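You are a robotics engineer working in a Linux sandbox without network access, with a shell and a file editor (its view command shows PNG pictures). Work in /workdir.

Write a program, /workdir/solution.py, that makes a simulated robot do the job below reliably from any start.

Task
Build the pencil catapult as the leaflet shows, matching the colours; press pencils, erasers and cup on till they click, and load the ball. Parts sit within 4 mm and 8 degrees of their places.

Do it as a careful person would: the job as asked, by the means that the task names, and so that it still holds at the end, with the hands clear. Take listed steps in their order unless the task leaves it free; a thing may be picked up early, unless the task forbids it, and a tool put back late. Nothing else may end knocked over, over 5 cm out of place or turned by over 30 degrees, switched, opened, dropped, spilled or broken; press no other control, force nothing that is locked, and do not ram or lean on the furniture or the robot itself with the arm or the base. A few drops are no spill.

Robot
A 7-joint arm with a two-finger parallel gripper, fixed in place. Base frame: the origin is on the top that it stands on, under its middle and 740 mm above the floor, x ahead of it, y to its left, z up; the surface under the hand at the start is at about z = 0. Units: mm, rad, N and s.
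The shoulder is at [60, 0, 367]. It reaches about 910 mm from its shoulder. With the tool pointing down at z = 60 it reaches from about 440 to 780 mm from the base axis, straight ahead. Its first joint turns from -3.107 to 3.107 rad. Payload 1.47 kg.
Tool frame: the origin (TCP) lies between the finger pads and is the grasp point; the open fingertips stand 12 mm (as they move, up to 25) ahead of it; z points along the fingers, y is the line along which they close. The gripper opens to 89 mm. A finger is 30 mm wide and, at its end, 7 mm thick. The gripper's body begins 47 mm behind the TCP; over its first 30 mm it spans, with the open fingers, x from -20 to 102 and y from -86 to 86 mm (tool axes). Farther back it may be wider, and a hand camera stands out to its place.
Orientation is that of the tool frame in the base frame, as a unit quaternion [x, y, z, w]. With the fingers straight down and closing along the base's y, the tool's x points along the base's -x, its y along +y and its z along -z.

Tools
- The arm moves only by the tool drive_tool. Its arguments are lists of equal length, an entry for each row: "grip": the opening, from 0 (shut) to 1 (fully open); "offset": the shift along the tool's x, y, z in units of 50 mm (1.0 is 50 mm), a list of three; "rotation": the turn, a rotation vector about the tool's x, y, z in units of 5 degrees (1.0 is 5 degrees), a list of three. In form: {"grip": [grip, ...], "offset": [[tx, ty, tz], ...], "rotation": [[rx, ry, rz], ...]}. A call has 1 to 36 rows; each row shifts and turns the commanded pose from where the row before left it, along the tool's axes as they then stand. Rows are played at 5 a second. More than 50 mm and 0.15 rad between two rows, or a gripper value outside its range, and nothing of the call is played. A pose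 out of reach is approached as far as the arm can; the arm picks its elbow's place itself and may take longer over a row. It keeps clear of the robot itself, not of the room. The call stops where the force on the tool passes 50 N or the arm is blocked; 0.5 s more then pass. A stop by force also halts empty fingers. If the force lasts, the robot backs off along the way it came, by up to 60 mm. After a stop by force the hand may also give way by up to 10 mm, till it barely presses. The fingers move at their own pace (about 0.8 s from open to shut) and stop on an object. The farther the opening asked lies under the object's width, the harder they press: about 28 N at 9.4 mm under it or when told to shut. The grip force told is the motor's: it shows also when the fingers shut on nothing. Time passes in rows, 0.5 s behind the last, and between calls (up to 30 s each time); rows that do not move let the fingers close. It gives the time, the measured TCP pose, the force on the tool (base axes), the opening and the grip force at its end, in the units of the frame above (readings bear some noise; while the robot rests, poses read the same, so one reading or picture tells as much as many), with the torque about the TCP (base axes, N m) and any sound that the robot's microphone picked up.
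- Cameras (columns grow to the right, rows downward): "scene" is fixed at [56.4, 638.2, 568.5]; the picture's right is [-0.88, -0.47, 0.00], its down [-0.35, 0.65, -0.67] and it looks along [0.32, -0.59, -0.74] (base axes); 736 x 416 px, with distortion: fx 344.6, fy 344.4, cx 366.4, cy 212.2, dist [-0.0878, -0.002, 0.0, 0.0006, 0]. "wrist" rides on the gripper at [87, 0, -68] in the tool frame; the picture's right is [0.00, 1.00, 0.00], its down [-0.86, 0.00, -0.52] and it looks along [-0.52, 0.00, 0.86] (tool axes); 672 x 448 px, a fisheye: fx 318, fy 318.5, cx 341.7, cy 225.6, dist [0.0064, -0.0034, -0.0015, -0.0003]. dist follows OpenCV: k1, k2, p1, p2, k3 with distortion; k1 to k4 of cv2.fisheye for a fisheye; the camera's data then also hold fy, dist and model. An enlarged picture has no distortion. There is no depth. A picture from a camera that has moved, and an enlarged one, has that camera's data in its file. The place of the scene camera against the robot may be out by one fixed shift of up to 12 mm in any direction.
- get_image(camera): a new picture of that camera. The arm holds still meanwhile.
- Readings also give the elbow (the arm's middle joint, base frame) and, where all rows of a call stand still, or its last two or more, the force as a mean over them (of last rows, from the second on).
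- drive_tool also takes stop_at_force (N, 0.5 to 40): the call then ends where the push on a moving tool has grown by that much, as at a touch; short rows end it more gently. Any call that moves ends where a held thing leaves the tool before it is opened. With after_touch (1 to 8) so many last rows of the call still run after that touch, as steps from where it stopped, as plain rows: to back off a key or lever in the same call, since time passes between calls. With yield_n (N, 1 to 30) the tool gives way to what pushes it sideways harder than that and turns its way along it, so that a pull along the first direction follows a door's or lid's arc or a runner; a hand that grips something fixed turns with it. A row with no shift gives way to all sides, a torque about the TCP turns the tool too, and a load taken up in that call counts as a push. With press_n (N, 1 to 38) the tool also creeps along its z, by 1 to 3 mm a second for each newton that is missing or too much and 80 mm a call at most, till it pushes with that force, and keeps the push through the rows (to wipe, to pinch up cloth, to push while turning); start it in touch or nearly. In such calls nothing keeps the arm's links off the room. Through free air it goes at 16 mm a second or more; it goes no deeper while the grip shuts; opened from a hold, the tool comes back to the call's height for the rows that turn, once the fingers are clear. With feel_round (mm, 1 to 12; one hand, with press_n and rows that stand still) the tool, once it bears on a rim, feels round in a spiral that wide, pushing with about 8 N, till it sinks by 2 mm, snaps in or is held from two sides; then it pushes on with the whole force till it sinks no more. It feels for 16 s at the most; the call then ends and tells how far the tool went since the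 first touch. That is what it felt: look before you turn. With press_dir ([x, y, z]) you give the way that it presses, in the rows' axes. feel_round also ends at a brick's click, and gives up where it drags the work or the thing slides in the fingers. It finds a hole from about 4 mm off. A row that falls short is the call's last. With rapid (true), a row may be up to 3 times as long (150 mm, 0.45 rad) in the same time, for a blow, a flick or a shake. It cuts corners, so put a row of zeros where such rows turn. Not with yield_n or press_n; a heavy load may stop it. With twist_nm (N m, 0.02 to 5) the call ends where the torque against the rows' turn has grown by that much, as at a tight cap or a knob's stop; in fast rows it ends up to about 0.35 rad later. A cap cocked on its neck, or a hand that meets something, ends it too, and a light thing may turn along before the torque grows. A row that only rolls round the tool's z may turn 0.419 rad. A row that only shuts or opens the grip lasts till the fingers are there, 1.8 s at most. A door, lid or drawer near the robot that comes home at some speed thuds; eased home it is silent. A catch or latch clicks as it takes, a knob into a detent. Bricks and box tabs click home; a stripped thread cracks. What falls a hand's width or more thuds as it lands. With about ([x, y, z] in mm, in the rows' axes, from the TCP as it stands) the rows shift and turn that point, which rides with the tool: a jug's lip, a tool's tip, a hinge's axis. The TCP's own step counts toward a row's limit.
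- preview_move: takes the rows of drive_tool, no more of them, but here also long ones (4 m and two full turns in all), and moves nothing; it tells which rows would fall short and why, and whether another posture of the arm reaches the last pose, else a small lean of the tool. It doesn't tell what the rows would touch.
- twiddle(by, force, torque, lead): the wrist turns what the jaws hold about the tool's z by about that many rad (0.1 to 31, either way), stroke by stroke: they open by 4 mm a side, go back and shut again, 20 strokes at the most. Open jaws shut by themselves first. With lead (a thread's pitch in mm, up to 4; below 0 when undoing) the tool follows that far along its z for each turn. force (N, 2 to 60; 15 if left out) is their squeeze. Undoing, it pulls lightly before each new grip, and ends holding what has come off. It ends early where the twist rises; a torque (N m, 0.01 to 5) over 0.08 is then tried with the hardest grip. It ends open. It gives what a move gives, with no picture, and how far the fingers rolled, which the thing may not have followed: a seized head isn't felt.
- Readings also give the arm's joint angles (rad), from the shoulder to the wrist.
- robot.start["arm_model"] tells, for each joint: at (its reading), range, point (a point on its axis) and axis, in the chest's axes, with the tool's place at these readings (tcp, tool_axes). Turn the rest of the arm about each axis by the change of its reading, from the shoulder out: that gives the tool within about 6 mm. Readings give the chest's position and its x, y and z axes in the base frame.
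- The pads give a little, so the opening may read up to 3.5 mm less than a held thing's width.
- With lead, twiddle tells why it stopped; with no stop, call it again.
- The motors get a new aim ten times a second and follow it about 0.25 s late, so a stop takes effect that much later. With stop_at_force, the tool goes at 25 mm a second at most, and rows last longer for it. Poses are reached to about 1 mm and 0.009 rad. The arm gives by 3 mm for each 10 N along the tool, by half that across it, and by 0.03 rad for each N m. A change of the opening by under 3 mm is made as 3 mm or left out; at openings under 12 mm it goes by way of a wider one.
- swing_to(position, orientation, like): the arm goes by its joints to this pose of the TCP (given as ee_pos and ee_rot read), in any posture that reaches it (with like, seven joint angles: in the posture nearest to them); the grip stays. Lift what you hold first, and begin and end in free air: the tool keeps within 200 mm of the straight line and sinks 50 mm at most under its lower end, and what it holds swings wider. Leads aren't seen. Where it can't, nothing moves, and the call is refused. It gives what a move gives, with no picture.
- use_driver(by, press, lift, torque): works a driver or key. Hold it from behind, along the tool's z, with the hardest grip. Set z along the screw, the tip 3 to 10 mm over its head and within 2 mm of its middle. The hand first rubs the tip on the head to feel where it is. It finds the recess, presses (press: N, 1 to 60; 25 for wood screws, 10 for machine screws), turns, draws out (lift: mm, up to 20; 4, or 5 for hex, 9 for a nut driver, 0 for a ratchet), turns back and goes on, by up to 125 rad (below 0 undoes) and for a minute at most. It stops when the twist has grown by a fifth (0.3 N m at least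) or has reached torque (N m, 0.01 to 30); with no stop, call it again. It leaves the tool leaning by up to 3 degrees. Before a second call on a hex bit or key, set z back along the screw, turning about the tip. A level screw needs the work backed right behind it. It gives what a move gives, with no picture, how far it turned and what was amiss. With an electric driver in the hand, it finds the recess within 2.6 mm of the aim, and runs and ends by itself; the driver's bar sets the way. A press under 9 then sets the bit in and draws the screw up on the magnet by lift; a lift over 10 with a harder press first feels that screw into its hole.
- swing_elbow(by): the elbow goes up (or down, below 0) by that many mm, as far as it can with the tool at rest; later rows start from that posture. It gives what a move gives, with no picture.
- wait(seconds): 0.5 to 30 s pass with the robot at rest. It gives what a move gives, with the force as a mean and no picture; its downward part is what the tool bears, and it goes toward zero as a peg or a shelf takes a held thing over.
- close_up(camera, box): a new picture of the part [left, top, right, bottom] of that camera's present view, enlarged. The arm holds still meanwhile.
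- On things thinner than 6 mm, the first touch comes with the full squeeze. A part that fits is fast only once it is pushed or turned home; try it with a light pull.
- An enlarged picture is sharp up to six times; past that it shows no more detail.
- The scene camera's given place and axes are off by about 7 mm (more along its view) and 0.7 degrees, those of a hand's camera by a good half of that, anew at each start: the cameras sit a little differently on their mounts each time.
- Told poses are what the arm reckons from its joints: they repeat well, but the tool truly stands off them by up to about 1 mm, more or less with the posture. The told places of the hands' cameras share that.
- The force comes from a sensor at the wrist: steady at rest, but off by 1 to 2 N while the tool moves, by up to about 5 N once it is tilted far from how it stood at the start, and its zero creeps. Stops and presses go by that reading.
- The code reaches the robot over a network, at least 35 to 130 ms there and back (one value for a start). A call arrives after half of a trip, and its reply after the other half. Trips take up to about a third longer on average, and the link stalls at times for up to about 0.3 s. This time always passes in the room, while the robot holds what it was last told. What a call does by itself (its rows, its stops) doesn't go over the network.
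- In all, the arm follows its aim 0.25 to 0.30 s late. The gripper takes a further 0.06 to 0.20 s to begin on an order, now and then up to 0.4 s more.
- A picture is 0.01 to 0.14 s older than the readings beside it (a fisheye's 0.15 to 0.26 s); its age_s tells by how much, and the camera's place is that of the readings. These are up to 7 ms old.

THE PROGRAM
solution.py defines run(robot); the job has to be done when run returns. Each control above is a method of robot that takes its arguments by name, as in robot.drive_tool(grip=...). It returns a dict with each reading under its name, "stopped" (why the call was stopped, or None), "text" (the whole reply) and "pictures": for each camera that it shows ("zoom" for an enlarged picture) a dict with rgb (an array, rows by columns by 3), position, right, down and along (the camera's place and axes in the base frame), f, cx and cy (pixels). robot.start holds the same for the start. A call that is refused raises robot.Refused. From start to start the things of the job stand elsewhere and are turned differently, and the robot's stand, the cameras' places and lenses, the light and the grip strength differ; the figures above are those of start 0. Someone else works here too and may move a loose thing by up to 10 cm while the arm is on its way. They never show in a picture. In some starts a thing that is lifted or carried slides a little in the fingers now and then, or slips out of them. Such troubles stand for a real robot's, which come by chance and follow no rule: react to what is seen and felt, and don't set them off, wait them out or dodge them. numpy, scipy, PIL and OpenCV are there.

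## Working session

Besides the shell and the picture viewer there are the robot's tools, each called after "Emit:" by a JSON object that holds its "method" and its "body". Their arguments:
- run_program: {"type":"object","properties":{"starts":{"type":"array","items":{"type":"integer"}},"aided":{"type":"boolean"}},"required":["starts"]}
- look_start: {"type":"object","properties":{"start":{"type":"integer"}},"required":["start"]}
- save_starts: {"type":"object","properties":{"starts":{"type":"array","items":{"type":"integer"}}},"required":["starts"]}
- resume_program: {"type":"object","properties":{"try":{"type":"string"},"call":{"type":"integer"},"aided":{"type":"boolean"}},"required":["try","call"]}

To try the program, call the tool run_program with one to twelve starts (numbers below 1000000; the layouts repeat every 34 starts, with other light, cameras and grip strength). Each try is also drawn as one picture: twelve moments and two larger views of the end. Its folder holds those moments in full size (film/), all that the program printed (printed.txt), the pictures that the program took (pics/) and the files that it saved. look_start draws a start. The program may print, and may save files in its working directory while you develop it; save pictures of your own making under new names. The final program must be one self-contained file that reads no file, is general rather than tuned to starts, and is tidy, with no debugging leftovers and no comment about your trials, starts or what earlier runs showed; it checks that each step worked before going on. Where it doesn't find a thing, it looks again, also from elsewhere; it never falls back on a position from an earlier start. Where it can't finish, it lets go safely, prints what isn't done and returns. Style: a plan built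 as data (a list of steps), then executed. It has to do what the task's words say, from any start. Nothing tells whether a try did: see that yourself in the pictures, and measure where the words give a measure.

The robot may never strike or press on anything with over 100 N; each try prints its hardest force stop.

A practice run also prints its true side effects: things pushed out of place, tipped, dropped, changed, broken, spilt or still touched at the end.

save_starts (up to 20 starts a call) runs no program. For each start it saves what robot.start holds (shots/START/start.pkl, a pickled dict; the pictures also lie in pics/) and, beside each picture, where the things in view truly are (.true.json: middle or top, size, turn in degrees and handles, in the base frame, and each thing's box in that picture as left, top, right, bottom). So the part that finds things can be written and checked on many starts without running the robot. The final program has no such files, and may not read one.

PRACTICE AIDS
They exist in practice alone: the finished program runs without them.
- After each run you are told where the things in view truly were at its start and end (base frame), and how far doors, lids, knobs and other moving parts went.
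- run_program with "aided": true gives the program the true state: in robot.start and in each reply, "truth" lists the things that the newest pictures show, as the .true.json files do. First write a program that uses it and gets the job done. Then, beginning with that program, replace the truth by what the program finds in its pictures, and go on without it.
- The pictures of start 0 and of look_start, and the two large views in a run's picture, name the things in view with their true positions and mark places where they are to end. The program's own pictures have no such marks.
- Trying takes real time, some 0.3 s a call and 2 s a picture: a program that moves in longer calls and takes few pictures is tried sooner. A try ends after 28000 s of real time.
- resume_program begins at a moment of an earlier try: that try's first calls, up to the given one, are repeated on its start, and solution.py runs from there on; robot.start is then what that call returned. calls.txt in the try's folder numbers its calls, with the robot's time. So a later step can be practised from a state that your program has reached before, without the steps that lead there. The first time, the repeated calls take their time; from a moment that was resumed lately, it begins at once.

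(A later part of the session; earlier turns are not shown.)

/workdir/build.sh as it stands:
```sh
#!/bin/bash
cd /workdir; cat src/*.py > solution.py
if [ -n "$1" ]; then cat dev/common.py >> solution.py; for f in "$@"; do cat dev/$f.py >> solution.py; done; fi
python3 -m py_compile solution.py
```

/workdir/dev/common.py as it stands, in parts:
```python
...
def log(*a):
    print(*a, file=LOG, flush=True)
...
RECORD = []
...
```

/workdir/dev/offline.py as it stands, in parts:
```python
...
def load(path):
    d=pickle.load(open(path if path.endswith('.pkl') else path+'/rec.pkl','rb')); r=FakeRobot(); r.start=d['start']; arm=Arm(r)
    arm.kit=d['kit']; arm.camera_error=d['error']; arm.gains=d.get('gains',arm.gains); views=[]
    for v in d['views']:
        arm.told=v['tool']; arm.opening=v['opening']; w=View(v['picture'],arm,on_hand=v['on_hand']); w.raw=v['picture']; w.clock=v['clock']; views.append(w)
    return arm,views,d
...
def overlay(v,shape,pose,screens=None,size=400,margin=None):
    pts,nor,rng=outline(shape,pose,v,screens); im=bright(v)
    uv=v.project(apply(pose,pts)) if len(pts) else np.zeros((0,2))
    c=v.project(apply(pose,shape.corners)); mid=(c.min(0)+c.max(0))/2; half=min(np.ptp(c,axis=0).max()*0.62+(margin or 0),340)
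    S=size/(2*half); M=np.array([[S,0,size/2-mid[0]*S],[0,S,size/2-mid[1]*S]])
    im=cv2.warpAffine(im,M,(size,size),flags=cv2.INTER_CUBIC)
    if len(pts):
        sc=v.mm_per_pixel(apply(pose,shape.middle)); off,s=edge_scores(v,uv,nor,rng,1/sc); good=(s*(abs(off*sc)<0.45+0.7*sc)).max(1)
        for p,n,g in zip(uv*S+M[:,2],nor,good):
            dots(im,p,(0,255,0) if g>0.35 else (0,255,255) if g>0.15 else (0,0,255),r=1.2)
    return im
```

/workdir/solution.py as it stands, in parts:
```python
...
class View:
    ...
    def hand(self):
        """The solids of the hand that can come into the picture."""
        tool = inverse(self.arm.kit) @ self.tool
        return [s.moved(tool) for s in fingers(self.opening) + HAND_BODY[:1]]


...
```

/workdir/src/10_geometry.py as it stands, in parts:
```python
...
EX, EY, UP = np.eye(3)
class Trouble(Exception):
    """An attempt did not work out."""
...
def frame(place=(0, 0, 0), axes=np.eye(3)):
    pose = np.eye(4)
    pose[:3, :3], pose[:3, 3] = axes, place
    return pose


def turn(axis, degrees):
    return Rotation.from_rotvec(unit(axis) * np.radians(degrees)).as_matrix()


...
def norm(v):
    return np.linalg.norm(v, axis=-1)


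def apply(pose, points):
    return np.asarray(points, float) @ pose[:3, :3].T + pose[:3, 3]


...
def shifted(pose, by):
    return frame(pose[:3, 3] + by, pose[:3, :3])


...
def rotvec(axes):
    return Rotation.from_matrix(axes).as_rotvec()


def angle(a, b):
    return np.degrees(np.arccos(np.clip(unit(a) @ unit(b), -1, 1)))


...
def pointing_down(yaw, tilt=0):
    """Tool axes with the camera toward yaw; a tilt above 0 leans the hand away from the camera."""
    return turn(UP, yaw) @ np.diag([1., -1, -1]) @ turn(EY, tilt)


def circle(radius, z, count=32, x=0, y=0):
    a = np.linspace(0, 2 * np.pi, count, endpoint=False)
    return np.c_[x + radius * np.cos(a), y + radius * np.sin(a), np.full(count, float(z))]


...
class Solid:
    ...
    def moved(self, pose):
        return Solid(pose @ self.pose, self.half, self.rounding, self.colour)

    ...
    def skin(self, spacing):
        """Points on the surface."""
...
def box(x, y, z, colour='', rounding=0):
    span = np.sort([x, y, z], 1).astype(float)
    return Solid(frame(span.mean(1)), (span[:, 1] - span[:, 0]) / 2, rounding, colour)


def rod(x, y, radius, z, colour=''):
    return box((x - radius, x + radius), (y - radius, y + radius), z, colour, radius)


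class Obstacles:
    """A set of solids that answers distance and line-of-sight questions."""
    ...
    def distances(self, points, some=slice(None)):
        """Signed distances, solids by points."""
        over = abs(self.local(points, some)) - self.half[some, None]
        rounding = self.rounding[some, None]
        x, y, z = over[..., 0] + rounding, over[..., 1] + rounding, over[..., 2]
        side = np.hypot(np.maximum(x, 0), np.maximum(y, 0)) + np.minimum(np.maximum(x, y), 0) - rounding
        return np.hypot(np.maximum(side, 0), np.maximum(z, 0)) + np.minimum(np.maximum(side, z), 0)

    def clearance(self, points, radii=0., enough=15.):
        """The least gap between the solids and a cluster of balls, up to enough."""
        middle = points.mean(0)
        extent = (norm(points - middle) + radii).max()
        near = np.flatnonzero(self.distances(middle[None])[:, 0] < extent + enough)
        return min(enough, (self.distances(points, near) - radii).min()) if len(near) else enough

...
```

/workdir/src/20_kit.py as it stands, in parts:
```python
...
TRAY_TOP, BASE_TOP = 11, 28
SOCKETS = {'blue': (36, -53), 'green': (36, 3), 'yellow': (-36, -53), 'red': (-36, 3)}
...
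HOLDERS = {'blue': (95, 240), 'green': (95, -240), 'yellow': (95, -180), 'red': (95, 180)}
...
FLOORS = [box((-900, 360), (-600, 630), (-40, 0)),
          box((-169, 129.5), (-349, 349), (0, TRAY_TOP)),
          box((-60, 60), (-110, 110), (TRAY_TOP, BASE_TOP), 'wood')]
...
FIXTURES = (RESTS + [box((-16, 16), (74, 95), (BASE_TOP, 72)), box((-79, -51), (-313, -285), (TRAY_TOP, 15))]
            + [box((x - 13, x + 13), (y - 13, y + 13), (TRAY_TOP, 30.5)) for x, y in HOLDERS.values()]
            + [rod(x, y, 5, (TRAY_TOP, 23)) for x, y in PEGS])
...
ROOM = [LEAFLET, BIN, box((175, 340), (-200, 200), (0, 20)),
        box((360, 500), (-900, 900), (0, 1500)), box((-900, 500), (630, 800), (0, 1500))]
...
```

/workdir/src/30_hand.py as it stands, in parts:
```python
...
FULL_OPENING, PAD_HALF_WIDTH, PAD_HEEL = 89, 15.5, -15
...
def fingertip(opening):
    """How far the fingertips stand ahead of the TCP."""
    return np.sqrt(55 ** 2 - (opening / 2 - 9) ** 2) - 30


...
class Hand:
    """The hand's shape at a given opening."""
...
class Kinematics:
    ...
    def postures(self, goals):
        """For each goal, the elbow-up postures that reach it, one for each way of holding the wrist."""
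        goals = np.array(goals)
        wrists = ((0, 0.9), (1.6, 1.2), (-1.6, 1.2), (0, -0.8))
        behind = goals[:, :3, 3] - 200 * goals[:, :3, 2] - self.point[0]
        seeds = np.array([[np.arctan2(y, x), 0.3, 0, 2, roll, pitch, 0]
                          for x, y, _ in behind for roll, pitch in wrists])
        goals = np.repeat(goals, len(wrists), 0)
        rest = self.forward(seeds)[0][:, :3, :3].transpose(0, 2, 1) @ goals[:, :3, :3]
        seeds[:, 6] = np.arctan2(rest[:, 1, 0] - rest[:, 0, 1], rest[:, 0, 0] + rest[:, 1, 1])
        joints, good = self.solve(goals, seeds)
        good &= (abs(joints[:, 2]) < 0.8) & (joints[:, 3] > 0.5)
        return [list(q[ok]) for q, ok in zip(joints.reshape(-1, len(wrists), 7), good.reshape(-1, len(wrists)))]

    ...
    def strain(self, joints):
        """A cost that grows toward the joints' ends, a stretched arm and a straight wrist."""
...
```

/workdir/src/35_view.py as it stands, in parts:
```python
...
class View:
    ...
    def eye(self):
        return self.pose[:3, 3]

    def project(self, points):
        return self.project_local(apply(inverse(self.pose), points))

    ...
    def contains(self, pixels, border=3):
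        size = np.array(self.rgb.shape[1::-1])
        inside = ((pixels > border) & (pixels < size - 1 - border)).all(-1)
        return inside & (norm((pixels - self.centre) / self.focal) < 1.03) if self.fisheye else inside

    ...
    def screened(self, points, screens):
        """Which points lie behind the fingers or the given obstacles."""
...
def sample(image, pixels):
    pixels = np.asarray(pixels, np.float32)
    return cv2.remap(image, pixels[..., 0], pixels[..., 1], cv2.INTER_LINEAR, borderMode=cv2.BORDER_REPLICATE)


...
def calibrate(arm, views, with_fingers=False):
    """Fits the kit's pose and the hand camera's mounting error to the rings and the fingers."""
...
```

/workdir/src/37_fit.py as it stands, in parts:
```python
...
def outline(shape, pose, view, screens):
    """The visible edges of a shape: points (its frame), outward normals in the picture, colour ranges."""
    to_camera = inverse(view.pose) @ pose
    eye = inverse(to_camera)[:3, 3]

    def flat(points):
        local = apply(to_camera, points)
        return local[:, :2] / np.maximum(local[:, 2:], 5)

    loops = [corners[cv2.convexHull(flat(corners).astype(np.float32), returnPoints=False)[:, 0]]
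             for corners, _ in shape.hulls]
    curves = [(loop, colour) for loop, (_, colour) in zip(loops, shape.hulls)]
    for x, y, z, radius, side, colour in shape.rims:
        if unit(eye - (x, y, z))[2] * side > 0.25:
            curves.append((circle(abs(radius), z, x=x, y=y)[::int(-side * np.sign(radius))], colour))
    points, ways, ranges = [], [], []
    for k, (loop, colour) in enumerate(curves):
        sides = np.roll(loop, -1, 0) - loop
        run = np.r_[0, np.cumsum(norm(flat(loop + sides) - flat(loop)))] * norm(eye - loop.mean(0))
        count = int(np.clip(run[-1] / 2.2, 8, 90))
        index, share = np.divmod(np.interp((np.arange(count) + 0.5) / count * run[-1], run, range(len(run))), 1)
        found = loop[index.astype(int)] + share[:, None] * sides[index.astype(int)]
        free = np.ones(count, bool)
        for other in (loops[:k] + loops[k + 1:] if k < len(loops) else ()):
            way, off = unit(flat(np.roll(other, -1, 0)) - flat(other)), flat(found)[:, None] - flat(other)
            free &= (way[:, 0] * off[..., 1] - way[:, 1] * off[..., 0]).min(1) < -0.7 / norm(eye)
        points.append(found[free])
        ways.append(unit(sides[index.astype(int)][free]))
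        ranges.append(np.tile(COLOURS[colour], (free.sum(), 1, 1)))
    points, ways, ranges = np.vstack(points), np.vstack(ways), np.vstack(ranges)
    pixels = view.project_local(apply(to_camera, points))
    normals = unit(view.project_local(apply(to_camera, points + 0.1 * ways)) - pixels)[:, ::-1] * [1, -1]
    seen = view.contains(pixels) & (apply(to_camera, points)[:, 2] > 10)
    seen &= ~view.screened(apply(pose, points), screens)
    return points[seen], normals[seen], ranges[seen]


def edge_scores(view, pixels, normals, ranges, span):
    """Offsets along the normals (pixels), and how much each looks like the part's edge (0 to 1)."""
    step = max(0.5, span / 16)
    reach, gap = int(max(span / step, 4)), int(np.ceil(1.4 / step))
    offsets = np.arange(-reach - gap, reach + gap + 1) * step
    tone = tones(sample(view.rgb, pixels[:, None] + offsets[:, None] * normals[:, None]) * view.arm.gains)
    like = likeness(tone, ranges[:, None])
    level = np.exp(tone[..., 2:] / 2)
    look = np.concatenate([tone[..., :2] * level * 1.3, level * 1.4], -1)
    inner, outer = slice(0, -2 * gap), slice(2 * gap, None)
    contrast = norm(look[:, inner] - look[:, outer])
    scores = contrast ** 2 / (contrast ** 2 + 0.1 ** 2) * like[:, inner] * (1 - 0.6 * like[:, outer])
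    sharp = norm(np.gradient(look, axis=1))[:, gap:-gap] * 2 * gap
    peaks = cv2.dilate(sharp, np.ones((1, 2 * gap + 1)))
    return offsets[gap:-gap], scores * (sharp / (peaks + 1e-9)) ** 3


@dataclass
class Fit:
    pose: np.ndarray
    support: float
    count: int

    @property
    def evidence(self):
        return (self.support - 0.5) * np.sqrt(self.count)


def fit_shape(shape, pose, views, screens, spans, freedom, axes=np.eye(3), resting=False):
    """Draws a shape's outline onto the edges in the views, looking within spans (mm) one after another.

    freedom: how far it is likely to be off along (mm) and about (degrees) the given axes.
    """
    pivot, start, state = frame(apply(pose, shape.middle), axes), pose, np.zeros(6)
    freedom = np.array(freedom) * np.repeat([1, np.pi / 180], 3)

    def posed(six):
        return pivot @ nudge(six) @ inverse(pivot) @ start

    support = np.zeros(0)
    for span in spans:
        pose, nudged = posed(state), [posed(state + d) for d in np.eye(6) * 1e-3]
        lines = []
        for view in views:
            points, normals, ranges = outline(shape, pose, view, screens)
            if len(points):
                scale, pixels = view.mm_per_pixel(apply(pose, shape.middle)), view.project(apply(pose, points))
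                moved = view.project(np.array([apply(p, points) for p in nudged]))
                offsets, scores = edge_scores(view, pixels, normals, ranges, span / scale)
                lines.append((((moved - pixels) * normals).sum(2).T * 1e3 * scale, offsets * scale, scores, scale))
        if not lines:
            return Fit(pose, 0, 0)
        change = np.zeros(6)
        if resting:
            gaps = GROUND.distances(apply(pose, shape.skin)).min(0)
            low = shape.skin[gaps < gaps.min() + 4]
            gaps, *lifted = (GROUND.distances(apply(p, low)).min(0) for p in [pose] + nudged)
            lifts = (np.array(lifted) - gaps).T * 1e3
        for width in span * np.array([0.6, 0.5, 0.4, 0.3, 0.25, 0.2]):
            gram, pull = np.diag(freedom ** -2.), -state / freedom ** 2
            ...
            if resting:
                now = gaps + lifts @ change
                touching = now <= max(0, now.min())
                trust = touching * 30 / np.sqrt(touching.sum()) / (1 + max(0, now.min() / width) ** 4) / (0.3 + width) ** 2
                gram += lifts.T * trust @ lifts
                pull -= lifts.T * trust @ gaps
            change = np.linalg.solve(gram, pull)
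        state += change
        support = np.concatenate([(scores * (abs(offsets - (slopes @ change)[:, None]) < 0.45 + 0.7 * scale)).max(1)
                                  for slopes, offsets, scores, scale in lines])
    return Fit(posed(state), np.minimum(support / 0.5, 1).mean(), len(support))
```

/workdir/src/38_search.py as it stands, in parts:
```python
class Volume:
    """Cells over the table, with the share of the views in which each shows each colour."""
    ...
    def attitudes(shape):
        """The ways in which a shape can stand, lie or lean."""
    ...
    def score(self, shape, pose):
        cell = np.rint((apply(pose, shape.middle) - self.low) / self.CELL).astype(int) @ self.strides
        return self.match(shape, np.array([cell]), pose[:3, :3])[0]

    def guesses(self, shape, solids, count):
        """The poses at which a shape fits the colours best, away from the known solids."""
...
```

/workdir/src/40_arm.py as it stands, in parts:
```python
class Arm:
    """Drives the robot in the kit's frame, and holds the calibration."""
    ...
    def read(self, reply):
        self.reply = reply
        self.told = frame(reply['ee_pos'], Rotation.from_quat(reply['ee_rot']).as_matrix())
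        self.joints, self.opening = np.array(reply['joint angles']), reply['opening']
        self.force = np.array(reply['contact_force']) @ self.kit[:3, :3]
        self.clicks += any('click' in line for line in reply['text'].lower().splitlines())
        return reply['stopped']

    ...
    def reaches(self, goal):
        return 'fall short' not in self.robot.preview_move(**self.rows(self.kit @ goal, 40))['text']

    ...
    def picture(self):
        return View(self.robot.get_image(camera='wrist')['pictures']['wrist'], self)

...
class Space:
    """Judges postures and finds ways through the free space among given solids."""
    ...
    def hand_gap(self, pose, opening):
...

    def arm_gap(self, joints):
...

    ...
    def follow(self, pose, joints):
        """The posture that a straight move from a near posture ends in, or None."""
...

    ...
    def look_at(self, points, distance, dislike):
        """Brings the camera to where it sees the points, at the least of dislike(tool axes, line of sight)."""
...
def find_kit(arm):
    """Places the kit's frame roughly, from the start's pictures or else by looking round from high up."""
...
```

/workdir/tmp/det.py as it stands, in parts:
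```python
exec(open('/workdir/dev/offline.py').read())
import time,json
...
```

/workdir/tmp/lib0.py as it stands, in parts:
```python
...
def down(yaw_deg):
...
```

View /workdir/tmp/m.png

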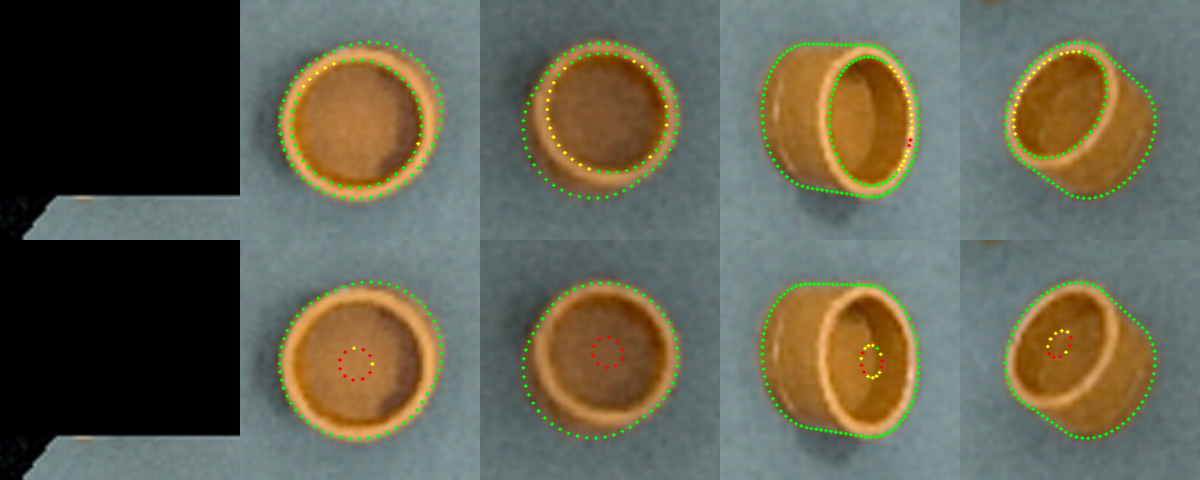

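```bash
cd /workdir && python3 - <<'EOF'
s=open('/workdir/src/37_fit.py').read()
s=s.replace('''"""The visible edges of a shape: points (its frame), outward normals in the picture, colour ranges."""''',
'''"""A shape's visible edges: points in its frame, outward normals in the picture, colour ranges, which are rims."""''')
s=s.replace("points, ways, ranges = [], [], []","points, ways, ranges, rims = [], [], [], []")
s=s.replace("    points, ways, ranges = np.vstack(points), np.vstack(ways), np.vstack(ranges)\n","        rims.append(np.full(free.sum(), k >= len(loops)))\n    points, ways, ranges, rims = map(np.concatenate, (points, ways, ranges, rims))\n")
s=s.replace("return points[seen], normals[seen], ranges[seen]","return points[seen], normals[seen], ranges[seen], rims[seen]")
s=s.replace("def edge_scores(view, pixels, normals, ranges, span):","def edge_scores(view, pixels, normals, ranges, rims, span):")
s=s.replace("(1 - 0.6 * like[:, outer])","(1 - np.where(rims, 0.2, 0.6)[:, None] * like[:, outer])")
s=s.replace("points, normals, ranges = outline(shape, pose, view, screens)","points, normals, *kinds = outline(shape, pose, view, screens)").replace("edge_scores(view, pixels, normals, ranges, span / scale)","edge_scores(view, pixels, normals, *kinds, span / scale)")
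old=s[s.index("@dataclass\nclass Fit"):s.index("def fit_shape")]
s=s.replace(old,'''@dataclass
class Fit:
    """A pose, the share of its outline that lies on edges (in all, and in the worst view), and that outline's size."""
    pose: np.ndarray
    support: float = 0
    worst: float = 0
    count: int = 0


''')
s=s.replace("    support = np.zeros(0)\n","").replace("return Fit(pose, 0, 0)","return Fit(pose)")
old=s[s.index("        support = np.concatenate"):]
s=s.replace(old,'''    hits = [np.minimum(2 * (scores * (abs(offsets - (slopes @ change)[:, None]) < 0.45 + 0.7 * scale)).max(1), 1)
            for slopes, offsets, scores, scale in lines]
    worst = min((part.mean() for part in hits if len(part) >= 12), default=0)
    return Fit(posed(state), np.concatenate(hits).mean(), worst, sum(map(len, hits)))


''')
open('/workdir/src/37_fit.py','w').write(s)
s=open('/workdir/dev/offline.py').read()
s=s.replace("pts,nor,rng=outline","pts,nor,*rng=outline").replace("edge_scores(v,uv,nor,rng,1/sc)","edge_scores(v,uv,nor,*rng,1/sc)")
open('/workdir/dev/offline.py','w').write(s)
EOF
cat > src/25_shapes.py <<'EOF'
# -------------------------------------------------------------------------------------- the parts

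@dataclass
class Grip:
    """A way to grip. The fingers close along the pose's y on a line along its z, within span.

    reaches: how far the pads may stand out beyond that line; None lays it across their middle.
    """
    pose: np.ndarray
    width: float
    span: tuple
    reaches: tuple


@dataclass(eq=False)
class Shape:
    """A kind of part, upright in its own frame.

    hulls: its convex pieces, as (corners, colour). rims: circles on its level faces, as (x, y, z,
    radius, which way the face looks, colour); a hole's radius is below 0. solids: the room it takes.
    spins: in how many turns about z it looks the same. reversible: whether it does so upside down.
    """
    name: str
    colour: str
    hulls: list
    rims: list
    solids: list
    grips: list
    spins: int = 24
    reversible: bool = False

    def __post_init__(self):
        self.corners = np.vstack([corners for corners, _ in self.hulls])
        self.middle = (self.corners.min(0) + self.corners.max(0)) / 2
        self.skin = np.vstack([solid.skin(4) for solid in self.solids])
        self.round = self.spins > 2

    def about_middle(self, axes):
        return frame(self.middle - axes @ self.middle, axes)

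    def variants(self, pose):
        """The poses that look like the given one; a round part's first has its y level."""
        if self.round and abs(pose[2, 2]) < 0.999:
            pose = pose @ frame(axes=turn(UP, np.degrees(np.arctan2(pose[2, 1], pose[2, 0]))))
        flips = [np.eye(3), turn(EX, 180)][:1 + self.reversible]
        return [pose @ self.about_middle(turn(UP, 360 * k / self.spins) @ flip)
                for k in range(self.spins) for flip in flips]


def turned(*profile, x=0):
    return np.vstack([circle(radius, z, x=x) for radius, z in profile])


def slab(x, y, z):
    return np.array(list(itertools.product(x, y, z)), float)


def lengthwise(z):
    return frame((0, 0, z), turn(EY, 90))


def sleeve_grips(width, span, height):
    """Across a short cylinder, or else from end to end."""
    return [Grip(frame(), width, span, (None, 7, 4.5)),
            Grip(frame((0, 0, height / 2), turn(EX, 90)), height, (-7, 7), (7, 5))]


def pencil(colour):
    hulls = [(turned((5.35, 0), (5.35, 87.8)), colour), (turned((5, 87.8), (2.6, 97.2)), 'cork'),
             (turned((2.6, 97.2), (1.1, 103.2)), colour)]
    solids = [rod(0, 0, 5.4, (0, 92)), rod(0, 0, 3.8, (92, 98)), rod(0, 0, 2.2, (98, 103.5))]
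    return Shape(f'{colour} pencil', colour, hulls, [], solids, [Grip(frame(), 10.4, (38, 87), (None, 4))])


def eraser(colour):
    hulls = [(turned((8.45, 0), (8.45, 28.5), (4, 36.5)), colour)]
    solids = [rod(0, 0, 8.3, (0, 31)), rod(0, 0, 6, (31, 36.5))]
    return Shape(f'{colour} eraser', colour, hulls, [(0, 0, 0, -5.8, -1, colour)], solids,
                 sleeve_grips(16.4, (3, 28), 36.5))


def bar(name, colour, height, pieces, grips, reversible):
    holes = [(x, 0, z, -6.1, side, colour) for x in (-28, 28) for z, side in ((0, -1), (height, 1))]
    return Shape(name, colour, [(slab(x, (-11, 11), z), colour) for x, z in pieces], holes,
                 [box((-43, 43), (-11, 11), (0, height))], grips, 2, reversible)


def throwing_arm():
    beam, hub = ((-74.6, 123.3), (-8, 8), (-4.2, 4.6)), ((-8.7, 8.7), (-22.8, 22.8), (-6.1, 6.1))
    hulls = [(slab(*beam), 'wood'), (slab(*hub), 'wood'), (turned((11.1, 4.6), (11.1, 8.1), x=-63.3), 'red'),
             (turned((3.7, -50.5), (3.7, 50.5)) @ turn(EX, 90).T, 'yellow')]
    solids = [box(*beam), box(*hub), box((-3.7, 3.7), (-52, 52), (-3.7, 3.7)),
              rod(-63.3, 0, 11.1, (4.6, 8.1)), rod(ARM_PEG[0], 0, 3.1, (4.6, 11.4))]
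    return Shape('throwing arm', 'wood', hulls, [(-63.3, 0, 8.1, 11.1, 1, 'red')], solids,
                 [Grip(lengthwise(3), 16, (12, 66), (9, 6.5))], 1)


ARM_PEG = np.array([109.4, 0, 4.6])
PENCIL, ERASER = ({colour: make(colour) for colour in SOCKETS} for make in (pencil, eraser))
TUBE = Shape('tube', 'black', [(turned((8.85, 0), (8.85, 35.6)), 'black')],
             [(0, 0, 0.5, 6.1, -1, 'bore'), (0, 0, 35.1, 6.1, 1, 'bore')], [rod(0, 0, 8.8, (0, 35.6))],
             sleeve_grips(17.4, (3, 35), 35.6), reversible=True)
BLOCK = bar('block', 'wood', 17.5, [((-43, -4.3), (0, 17.5)), ((4.3, 43), (0, 17.5)), ((-4.3, 4.3), (0, 8.5))],
            [Grip(lengthwise(12), 22, (-43.5, 43.5), (9, 6, 3)),
             Grip(lengthwise(8.75) @ frame(axes=turn(UP, 90)), 17.5, (-43.5, 43.5), (8,))], False)
KEEPER = bar('keeper', 'white', 8, [((-43, 43), (0, 8))],
             [Grip(lengthwise(6.5), 22, (-43.5, 43.5), (4.5,)),
              Grip(lengthwise(4) @ frame(axes=turn(UP, 90)), 8, (-43.5, 43.5), (8,))], True)
THROWER = throwing_arm()
CUP = Shape('cup', 'orange', [(turned((15.9, 0), (15.9, 20)), 'orange')],
            [(0, 0, 20, -13.5, 1, 'orange'), (0, 0, 0, -3.4, -1, 'orange')], [rod(0, 0, 16, (0, 20))],
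            [Grip(frame(), 31.8, (4, 19), (None, 9))])
BALL = Shape('ball', 'cork', [(turned(*(11.3 * circle(1, 0, 24)[:13, 1::-1])), 'cork')], [],
             [rod(0, 0, 7, (-11, 11)), rod(0, 0, 11, (-6, 6))], [Grip(frame(), 22.4, (-5, 4), (None, 7))])


@dataclass(eq=False)
class Thing:
    """A part in the room. Its pose is None while its place is not known."""
    shape: Shape
    pose: np.ndarray = None
    last_place: np.ndarray = None
    fitted: bool = False

    @property
    def place(self):
        return self.last_place if self.pose is None else apply(self.pose, self.shape.middle)

    @property
    def solids(self):
        return [] if self.pose is None else [solid.moved(self.pose) for solid in self.shape.solids]

    def lose(self):
        self.last_place, self.pose, self.fitted = self.place, None, False


EOF
cat > src/50_plan.py <<'EOF'
# ------------------------------------------------------------------------------ planning the grips

class Holds:
    """The ways in which the hand can hold a shape: tool poses in its frame, with widths and costs."""

    def __init__(self, shape):
        self.shape, found = shape, []
        for (rank, grip), tilt in itertools.product(enumerate(shape.grips), range(-180, 180, 15)):
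            found += [(pose, grip.width, cost + 2 * rank, rank * 1000 + tilt) for pose, cost in self.along(grip, tilt)]
        self.poses, self.widths, self.costs, self.attitudes = map(np.array, zip(*found))

    @staticmethod
    def along(grip, tilt):
        axes, tip, (first, last) = pointing_down(0, tilt), fingertip(grip.width), grip.span
        line = axes[2]
        across = np.cross(EY, line) * (-1 if line[0] > 0 else 1)
        deepest = PAD_HALF_WIDTH * abs(across[0]) + tip * across[2]
        for reach in grip.reaches:
            if reach is not None and tilt % 180 == 0:
                continue
            offset = (tip - 14) * across[2] if reach is None else deepest - reach
            chord = across * offset + np.arange(-60, 60, 0.25)[:, None] * line
            chord = chord[(abs(chord[:, 0]) <= PAD_HALF_WIDTH) & (abs(chord[:, 2] - tip + 20) <= 20)]
            for start in np.arange(first - 32, last, 4):
                low, high = max(first, start), min(last, start + len(chord) / 4)
                if high - low >= 9:
                    cost = (max(0, min(24, last - first) - (high - low)) / 7 + abs(low + high - first - last) / 40
                            + max(0, min(7, grip.reaches[0] or 7) - (reach or 7)) / 3)
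                    yield grip.pose @ frame(axes @ (start * line - chord[0]), axes), cost

    @functools.cache
    def fits(self, index):
        """Whether the part keeps clear of the rest of the hand."""
        return Hand.clearance(Obstacles(self.shape.solids), self.poses[index], self.widths[index] + 8) > 0.5


holds_of = functools.cache(Holds)


@dataclass
class Stop:
    """Where the hand grips or lets go, the pose above from which it comes, and the opening that it has room for."""
    part: np.ndarray
    tool: np.ndarray
    above: np.ndarray
    joints: np.ndarray
    opening: float
    cost: float


class End:
    """One end of a transfer: what it costs to have the part at each of some poses with each hold."""

    def __init__(self, space, holds, parts, costs, lean_cost, clear_height, gaps):
        self.space, self.holds, self.parts = space, holds, np.array(parts)
        self.clear_height, self.gaps, self.stops, self.postures = clear_height, gaps, {}, {}
        self.tools = self.parts[None] @ holds.poses[:, None]
        lean = np.degrees(np.arccos(np.clip(-self.tools[..., 2, 2], -1, 1)))
        self.costs = np.where(lean < 93, costs + lean_cost * (lean / 45) ** 2, np.inf)
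        for width in np.unique(holds.widths):
            i, k = np.nonzero(np.isfinite(self.costs) & (holds.widths == width)[:, None])
            side = (width + gaps[-1]) / 2 + 7
            probes = np.vstack([slab((-15, 15), (-side, side), [fingertip(width)]), [(103, 0, -60), (-59, 0, -84)]])
            points = probes @ self.tools[i, k, :3, :3].transpose(0, 2, 1) + self.tools[i, k, None, :3, 3]
            blocked = (space.solids.nearest(points.reshape(-1, 3)) < 0.8).reshape(-1, len(probes)).any(1)
            self.costs[i[blocked], k[blocked]] = np.inf

    def weigh_postures(self, usable):
        """Finds the arm's postures for each attitude of the tool that is still in the running."""
        self.costs[~usable] = np.inf
        pairs = {(self.holds.attitudes[i], k): i for i, k in zip(*np.nonzero(np.isfinite(self.costs)))}
        found = self.space.model.postures([self.space.arm.kit @ self.tools[i, k] for (_, k), i in pairs.items()])
        for (attitude, k), postures in zip(pairs, found):
            self.postures[attitude, k] = postures
            self.costs[self.holds.attitudes == attitude, k] += min(map(self.space.model.strain, postures), default=np.inf)

    def stop(self, i, k, near):
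        """Checks one hold at one pose in full, with its way in; gives a Stop or None."""
        if (i, k) not in self.stops:
            self.stops[i, k] = self.examine(i, k, near)
            self.costs[i, k] += self.stops[i, k].cost if self.stops[i, k] else np.inf
        return self.stops[i, k]

    def examine(self, i, k, near):
        space, tool, width = self.space, self.tools[i, k], self.holds.widths[i]
        corners = apply(self.parts[k], self.holds.shape.corners)
        lowest = apply(tool, slab((-15, 15), (-20, 20), [25]))[:, 2].min()
        rise = max(self.clear_height - corners[:, 2].min(), corners[:, 2].max() + 16 - lowest, 30)
        if space.hand_gap(tool, width) < 0.9:
            return None
        for gap, way in itertools.product(self.gaps, (UP, -tool[:3, 2])):
            if way[2] < 0.5 or way is not UP and self.clear_height > 60:
                continue
            path = [shifted(tool, way / way[2] * height) for height in np.linspace(0, rise, int(rise / 12) + 2)]
            room = min(space.hand_gap(pose, width + gap) for pose in path[:1])
            if room < 0.9 or any(space.hand_gap(pose, width + gap) < 1.5 for pose in path[1:]):
                continue
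            options = sorted(self.postures[self.holds.attitudes[i], k],
                             key=lambda q: space.model.strain(q) + 0.2 * abs(q - near).max())
            for seed in options:
                low = space.follow(tool, seed)
                high = None if low is None else space.follow(path[-1], low)
                if high is not None and min(space.arm_gap(low), space.arm_gap(high)) > 4:
                    cost = (0.15 * max(0, 4 - room) + 0.1 * (self.gaps[0] - gap) + 0.8 * (way is not UP)
                            + 0.5 * space.model.strain(high) + 0.1 * abs(high - near).max())
                    return Stop(self.parts[k], tool, path[-1], high, width + gap, cost)
        return None


def plan_transfer(space, thing, goals, clear_height, lean_cost):
    """The cheapest way to take a thing to one of some (pose, cost): the hold's width and the two Stops, or None."""
    shape, holds = thing.shape, holds_of(thing.shape)
    picks = End(space, holds, shape.variants(thing.pose), 0, 1, 58, (15, 8))
    poses, costs = zip(*[(variant, cost) for pose, cost in goals for variant in shape.variants(pose)])
    places = End(space, holds, poses, np.array(costs), lean_cost, clear_height, (8,))
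    usable = np.isfinite(picks.costs.min(1) + places.costs.min(1))
    if not usable.any():
        return None
    picks.weigh_postures(usable)
    places.weigh_postures(np.isfinite(picks.costs.min(1)))
    best, least = None, np.inf
    for _ in range(1500):
        totals = holds.costs + picks.costs.min(1) + places.costs.min(1)
        i = totals.argmin()
        if totals[i] >= least - 0.25:
            break
        if not holds.fits(i):
            picks.costs[i] = np.inf
            continue
        j, k = picks.costs[i].argmin(), places.costs[i].argmin()
        pick = picks.stop(i, j, space.arm.joints)
        place = pick and places.stop(i, k, pick.joints)
        if place and holds.costs[i] + picks.costs[i, j] + places.costs[i, k] < least:
            best, least = (holds.widths[i], pick, place), holds.costs[i] + picks.costs[i, j] + places.costs[i, k]
    return best


EOF
python3 - <<'EOF'
s=open('/workdir/src/10_geometry.py').read()
s=s.replace('''    def clearance(self''','''    def nearest(self, points):
        """For each of many points, the distance to the nearest solid, if that is under 15."""
        gaps = np.full(len(points), 15.)
        for k, solid in enumerate(self.solids):
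            extent = abs(solid.pose[:3, :3]) @ solid.half + 15
            some = np.flatnonzero(abs(points[:, 1] - solid.pose[1, 3]) < extent[1])
            some = some[(abs(points[some] - solid.pose[:3, 3]) < extent).all(1)]
            gaps[some] = np.minimum(gaps[some], self.distances(points[some], [k])[0])
        return gaps

    def clearance(self''')
open('/workdir/src/10_geometry.py','w').write(s)
s=open('/workdir/src/30_hand.py').read()
s=s.replace("""        goals = np.array(goals)
""","""        if not len(goals):
            return []
        goals = np.array(goals)
""")
open('/workdir/src/30_hand.py','w').write(s)
EOF
python3 - <<'EOF'
import json,glob
for st in (0,6,15):
    T={}
    for f in glob.glob(f'/workdir/shots/{st}/pics/*.true.json'):
        for t in json.load(open(f))['things']: T[(t['name'],tuple(t['centre']))]=t
    print(st,[(t['name'][:14],t['centre'],t['yaw'],t['tilt']) for t in T.values() if t['tilt'] or 'cup' in t['name']])
EOF
```

```text
0 [('red cap eraser', [196.0, 182.0, 19.0], 151.0, 90), ('yellow cap era', [211.0, 676.0, 19.0], -98.0, 90), ('green cap eras', [205.0, 552.0, 19.0], -15.0, 90)]
6 [('black spacer t', [260.0, 671.0, 8.0], 63.0, 90), ('red cap eraser', [226.0, 70.0, 19.0], 175.0, 90), ('yellow cap era', [109.0, 561.0, 8.0], 147.0, 90), ('green cap eras', [110.0, 486.0, 8.0], 77.0, 90)]
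15 [('black spacer t', [860.0, 227.0, 8.0], -59.0, 90), ('black spacer t', [216.0, -173.0, 22.0], -54.0, 49), ('black spacer t', [817.0, 122.0, 8.0], 50.0, 90), ('red cap eraser', [256.0, -47.0, 19.0], 23.0, 90), ('yellow cap era', [649.0, 333.0, 19.0], -98.0, 90), ('green cap eras', [566.0, 273.0, 19.0], 143.0, 90)]
```

```bash
cd /workdir && cat > src/55_scene.py <<'EOF'
# ----------------------------------------------------------------------- keeping track of the parts

KIT_CONTENTS = [*PENCIL.values(), THROWER, KEEPER, KEEPER, BLOCK, BLOCK, CUP, *ERASER.values(), *[TUBE] * 4, BALL]
# Where the tray's own holders and rests would carry a part: first guesses, to be borne out by the pictures.
CRADLES = {**{PENCIL[colour]: [frame((x, y, TRAY_TOP))] for colour, (x, y) in HOLDERS.items()},
           KEEPER: [frame((-50, y, 19), turn(UP, 90)) for y in (-205, 205)],
           THROWER: [frame((-116.7, -20, 27.5), turn(UP, 90))]}
WORK_AREA = np.array([(-290, -420, 2), (200, 480, 62)])
# Each look: the spot on the table, the camera's distance, and how the line of sight leans along x and y.
SURVEY = [((-150, 0), 280, (-0.3, 0)), ((-120, -250), 290, (-0.4, 0)), ((-20, -290), 290, (0, -0.15)),
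          ((90, -270), 290, (0.35, -0.35)), ((80, 300), 300, (0.4, 0.4)), ((-20, 310), 300, (0, 0.2)),
          ((-140, 270), 290, (-0.4, 0.2))]


class Scene:
    """Knows where the parts are, and looks for them."""

    def __init__(self, arm):
        self.arm = arm
        self.things = [Thing(shape) for shape in KIT_CONTENTS]

    def solids(self, *but):
        return FLOORS + FIXTURES + ROOM + [s for thing in self.things if thing not in but for s in thing.solids]

    def space(self, *but):
        return Space(self.arm, self.solids(*but))

    def screens(self, *but):
        return self.space(*but).solids

    def missing(self):
        return [thing for thing in self.things if thing.pose is None]

    def look(self, target, distance, dislike):
        """A picture of a spot, with the hand well above anything that may lie about unseen."""
        unseen = [box(*WORK_AREA.T[:2], (0, 48))] + [rod(x, y, 6, (0, 116)) for x, y in HOLDERS.values()]
        Space(self.arm, self.solids() + unseen).look_at(target, distance, dislike)
        return self.arm.picture()

    def tour(self, looks, twist=0):
        views = []
        for (x, y), distance, lean in looks:
            wanted = (*lean, -1) + turn(UP, twist) @ EX * 0.4 * bool(twist)
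            try:
                views.append(self.look(np.array([x, y, 52.]), distance - 40, lambda _, sight: angle(sight, wanted) / 10))
            except Trouble:
                continue
        return views

    def set_up(self):
        """Calibrates on the sockets, seen from four sides, and maps all the parts."""
        arm, views, used = self.arm, [], []
        for steepness in (10, 32, 32, 32):
            def dislike(axes, sight):
                return (abs(angle(sight, -UP) - steepness) / 10
                        + sum(3 * np.exp(-(angle(axes[:, 0], other) / 60) ** 2) for other in used))
            views.append(self.look(np.array([0, -25, 52.]), 205, dislike))
            used.append(arm.pose[:3, 0])
            if len(views) == 1:
                calibrate(arm, views)
        calibrate(arm, views, with_fingers=True)
        bare, colours = slab((-45, -12, 12, 45), (-95, -25, 35), [BASE_TOP]), []
        for view in views:
            pixels = view.project(bare)
            colours += list(sample(view.rgb, pixels[None])[0][view.contains(pixels) & ~view.screened(bare, self.screens())])
        arm.gains = (146, 148, 122) / np.median(colours, 0)
        views += self.tour(SURVEY)
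        self.search(views, *WORK_AREA)
        if self.missing():
            self.search(views + self.tour(SURVEY, 90), *WORK_AREA)

    def search(self, views, low, high):
        """Looks in the views, within a box, for the parts whose places are not known."""
        for thing in self.missing():
            for pose in CRADLES.get(thing.shape, ()):
                if all(norm(other.pose[:3, 3] - pose[:3, 3]) > 5 for other in self.things if other.pose is not None):
                    fit = fit_shape(thing.shape, pose, views, self.screens(), (4, 2, 1), (3, 3, 1, 2, 2, 3), resting=True)
                    if fit.support > 0.6 and fit.count > 40 and thing.pose is None:
                        thing.pose = fit.pose
        if not views or not self.missing():
            return
        volume = Volume(views, self.screens().solids, low, high)
        for shape in dict.fromkeys(thing.shape for thing in self.missing()):
            wanted, screens = [thing for thing in self.missing() if thing.shape is shape], self.screens()
            fits = [fit_shape(shape, pose, views, screens, (7, 4, 2, 1.2), (6, 6, 4, 15, 15, 15), resting=True)
                    for pose in volume.guesses(shape, screens.solids, 3 * len(wanted) + 6)]
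            rated = [(fit.support + 0.5 * volume.score(shape, fit.pose), fit) for fit in fits
                     if fit.support > 0.55 and fit.count > 30]
            for rating, fit in sorted(rated, key=lambda pair: -pair[0]):
                overlap = (self.screens().nearest(apply(fit.pose, shape.skin)) < -2).mean()
                if wanted and rating > 0.95 and overlap < 0.1:
                    wanted.pop().pose = fit.pose

    def find(self, thing):
        """Looks for a lost thing: around its last place, then everywhere, then from other sides."""
        if thing.last_place is not None:
            x, y, _ = thing.last_place
            views = self.tour([((x, y), 270, (0.3 * a, 0.3 * b)) for a, b, _ in circle(1, 0, 3)])
            self.search(views, (x - 160, y - 160, 2), (x + 160, y + 160, 130))
        for twist in (0, 210):
            if thing.pose is None:
                self.search(self.tour(SURVEY + [((0, 0), 280, (0.3, 0))], twist), *WORK_AREA)
        if thing.pose is None:
            raise Trouble(f'the {thing.shape.name} is nowhere in sight')

    def check(self, view, *but):
        """Notes which of the loose things near the camera are no longer where they were."""
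        for thing in self.things:
            if thing.pose is not None and not thing.fitted and thing not in but and norm(thing.place - view.eye) < 330:
                fit = fit_shape(thing.shape, thing.pose, [view], self.screens(thing), (2.5, 1.2), (1, 1, 1, 2, 2, 2))
                if fit.count >= 20 and fit.support < 0.25:
                    thing.lose()

    def measure(self, thing, views):
        """Refits a loose thing in close views, either way round."""
        shape, screens = thing.shape, self.screens(thing)
        turns = [np.eye(3)] + [turn(EX, 180)] * (shape in (CUP, BLOCK, *ERASER.values()))
        fits = [fit_shape(shape, thing.pose @ shape.about_middle(axes), views, screens, (5, 2.5, 1.2, 0.8),
                          (4, 4, 3, 8, 8, 8), resting=True) for axes in turns]
        best = max(fits, key=lambda fit: fit.support + 0.01 * (fit is fits[0]))
        if best.support < 0.55 or best.worst < 0.35:
            thing.lose()
            raise Trouble(f'the {shape.name} is not where it was')
        thing.pose = frame(best.pose[:3, 3]) if shape is BALL else best.pose
        return best


EOF
cat > dev/survey.py <<'EOF'
def run(robot):
    arm = Arm(robot); t0=time.time()
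    find_kit(arm); scene = Scene(arm)
    try:
        scene.set_up()
    except Exception:
        log(traceback.format_exc())
    log('time', time.time()-t0, arm.reply['clock'], arm.kit[:3,3], arm.camera_error[:3,3], np.degrees(rotvec(arm.camera_error[:3,:3])), arm.gains)
    for t in scene.things: log('thing', t.shape.name, t.place, None if t.pose is None else t.pose[:3, 2 if t.shape.round else 0])
    print('missing', [t.shape.name for t in scene.missing()])
    pickle.dump(dict(views=RECORD, kit=arm.kit, error=arm.camera_error, gains=arm.gains, start=robot.start, things=[t.pose for t in scene.things]), open('rec.pkl','wb'))
EOF
./build.sh survey
```

```text
(no output)
```

Emit:
{"method": "run_program", "body": {"starts": [0,1]}}

```text
start 0: the program ran to its end; ended at 42 s after 34 calls; force stops 0; side effects: none; picture: runs/011_start0/film.png
truly, at the start (base frame, mm): black spacer tube middle [402.0, 741.0, 29.0], turned -25.0 degrees; black spacer tube middle [271.0, 56.0, 29.0], turned 95.0 degrees; black spacer tube middle [461.0, 143.0, 29.0], turned -24.0 degrees; black spacer tube middle [245.0, 617.0, 29.0], turned -145.0 degrees; notched bearing block middle [370.0, 608.0, 20.0], turned 74.0 degrees; white keeper bar middle [283.0, 600.0, 24.0], turned -90.0 degrees; notched bearing block middle [345.0, 213.0, 20.0], turned 68.0 degrees; white keeper bar middle [283.0, 190.0, 24.0], turned -90.0 degrees; throwing arm middle [216.0, 399.0, 30.0], turned -90.0 degrees; cork ball middle [312.0, 88.0, 22.0], turned -179.0 degrees; red jumbo pencil middle [428.0, 575.0, 63.0], turned -90.0 degrees; red cap eraser middle [196.0, 182.0, 19.0], turned 151.0 degrees; yellow jumbo pencil middle [428.0, 215.0, 63.0], turned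 -90.0 degrees; yellow cap eraser middle [211.0, 676.0, 19.0], turned -98.0 degrees; green jumbo pencil middle [428.0, 155.0, 63.0], turned -90.0 degrees; green cap eraser middle [205.0, 552.0, 19.0], turned -15.0 degrees
truly, at the end (base frame, mm): black spacer tube middle [402.0, 741.0, 29.0], turned -25.0 degrees; black spacer tube middle [271.0, 56.0, 29.0], turned 95.0 degrees; black spacer tube middle [461.0, 143.0, 29.0], turned -24.0 degrees; black spacer tube middle [245.0, 617.0, 29.0], turned -145.0 degrees; notched bearing block middle [370.0, 608.0, 20.0], turned 74.0 degrees; white keeper bar middle [283.0, 600.0, 24.0], turned -90.0 degrees; notched bearing block middle [345.0, 213.0, 20.0], turned 68.0 degrees; white keeper bar middle [283.0, 190.0, 24.0], turned -90.0 degrees; throwing arm middle [216.0, 399.0, 30.0], turned -90.0 degrees; cork ball middle [312.0, 88.0, 22.0], turned -179.0 degrees; red jumbo pencil middle [428.0, 575.0, 63.0], turned -90.0 degrees; red cap eraser middle [196.0, 182.0, 19.0], turned 151.0 degrees; yellow jumbo pencil middle [428.0, 215.0, 63.0], turned -90.0 degrees; yellow cap eraser middle [211.0, 676.0, 19.0], turned -98.0 degrees; green jumbo pencil middle [428.0, 155.0, 63.0], turned -90.0 degrees; green cap eraser middle [205.0, 552.0, 19.0], turned -15.0 degrees
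missing []

start 1: the program ran to its end; ended at 40 s after 34 calls; force stops 0; side effects: none; picture: runs/011_start1/film.png
truly, at the start (base frame, mm): black spacer tube middle [268.0, 711.0, 29.0], turned -116.0 degrees; black spacer tube middle [324.0, 80.0, 29.0], turned 150.0 degrees; black spacer tube middle [373.0, 60.0, 29.0], turned -113.0 degrees; black spacer tube middle [290.0, 755.0, 18.0], turned -36.0 degrees; notched bearing block middle [384.0, 345.0, 20.0], turned 103.0 degrees; white keeper bar middle [233.0, 600.0, 24.0], turned -90.0 degrees; notched bearing block middle [308.0, 190.0, 20.0], turned -90.0 degrees; white keeper bar middle [233.0, 190.0, 24.0], turned -90.0 degrees; throwing arm middle [166.0, 400.0, 30.0], turned -90.0 degrees; cork ball middle [229.0, 52.0, 22.0], turned -170.0 degrees; red jumbo pencil middle [378.0, 575.0, 63.0], turned -90.0 degrees; red cap eraser middle [210.0, 120.0, 19.0], turned 172.0 degrees; yellow jumbo pencil middle [378.0, 215.0, 63.0], turned -90.0 degrees; yellow cap eraser middle [66.0, 676.0, 8.0], turned 179.0 degrees; green jumbo pencil middle [378.0, 155.0, 63.0], turned -90.0 degrees; green cap eraser middle [116.0, 586.0, 19.0], turned 168.0 degrees
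truly, at the end (base frame, mm): black spacer tube middle [268.0, 711.0, 29.0], turned -116.0 degrees; black spacer tube middle [324.0, 80.0, 29.0], turned 150.0 degrees; black spacer tube middle [373.0, 60.0, 29.0], turned -113.0 degrees; black spacer tube middle [290.0, 755.0, 18.0], turned -36.0 degrees; notched bearing block middle [384.0, 345.0, 20.0], turned 103.0 degrees; white keeper bar middle [233.0, 600.0, 24.0], turned -90.0 degrees; notched bearing block middle [308.0, 190.0, 20.0], turned -90.0 degrees; white keeper bar middle [233.0, 190.0, 24.0], turned -90.0 degrees; throwing arm middle [166.0, 400.0, 30.0], turned -90.0 degrees; cork ball middle [229.0, 52.0, 22.0], turned -170.0 degrees; red jumbo pencil middle [378.0, 575.0, 63.0], turned -90.0 degrees; red cap eraser middle [210.0, 120.0, 19.0], turned 172.0 degrees; yellow jumbo pencil middle [378.0, 215.0, 63.0], turned -90.0 degrees; yellow cap eraser middle [66.0, 676.0, 8.0], turned 179.0 degrees; green jumbo pencil middle [378.0, 155.0, 63.0], turned -90.0 degrees; green cap eraser middle [116.0, 586.0, 19.0], turned 168.0 degrees
missing []
```

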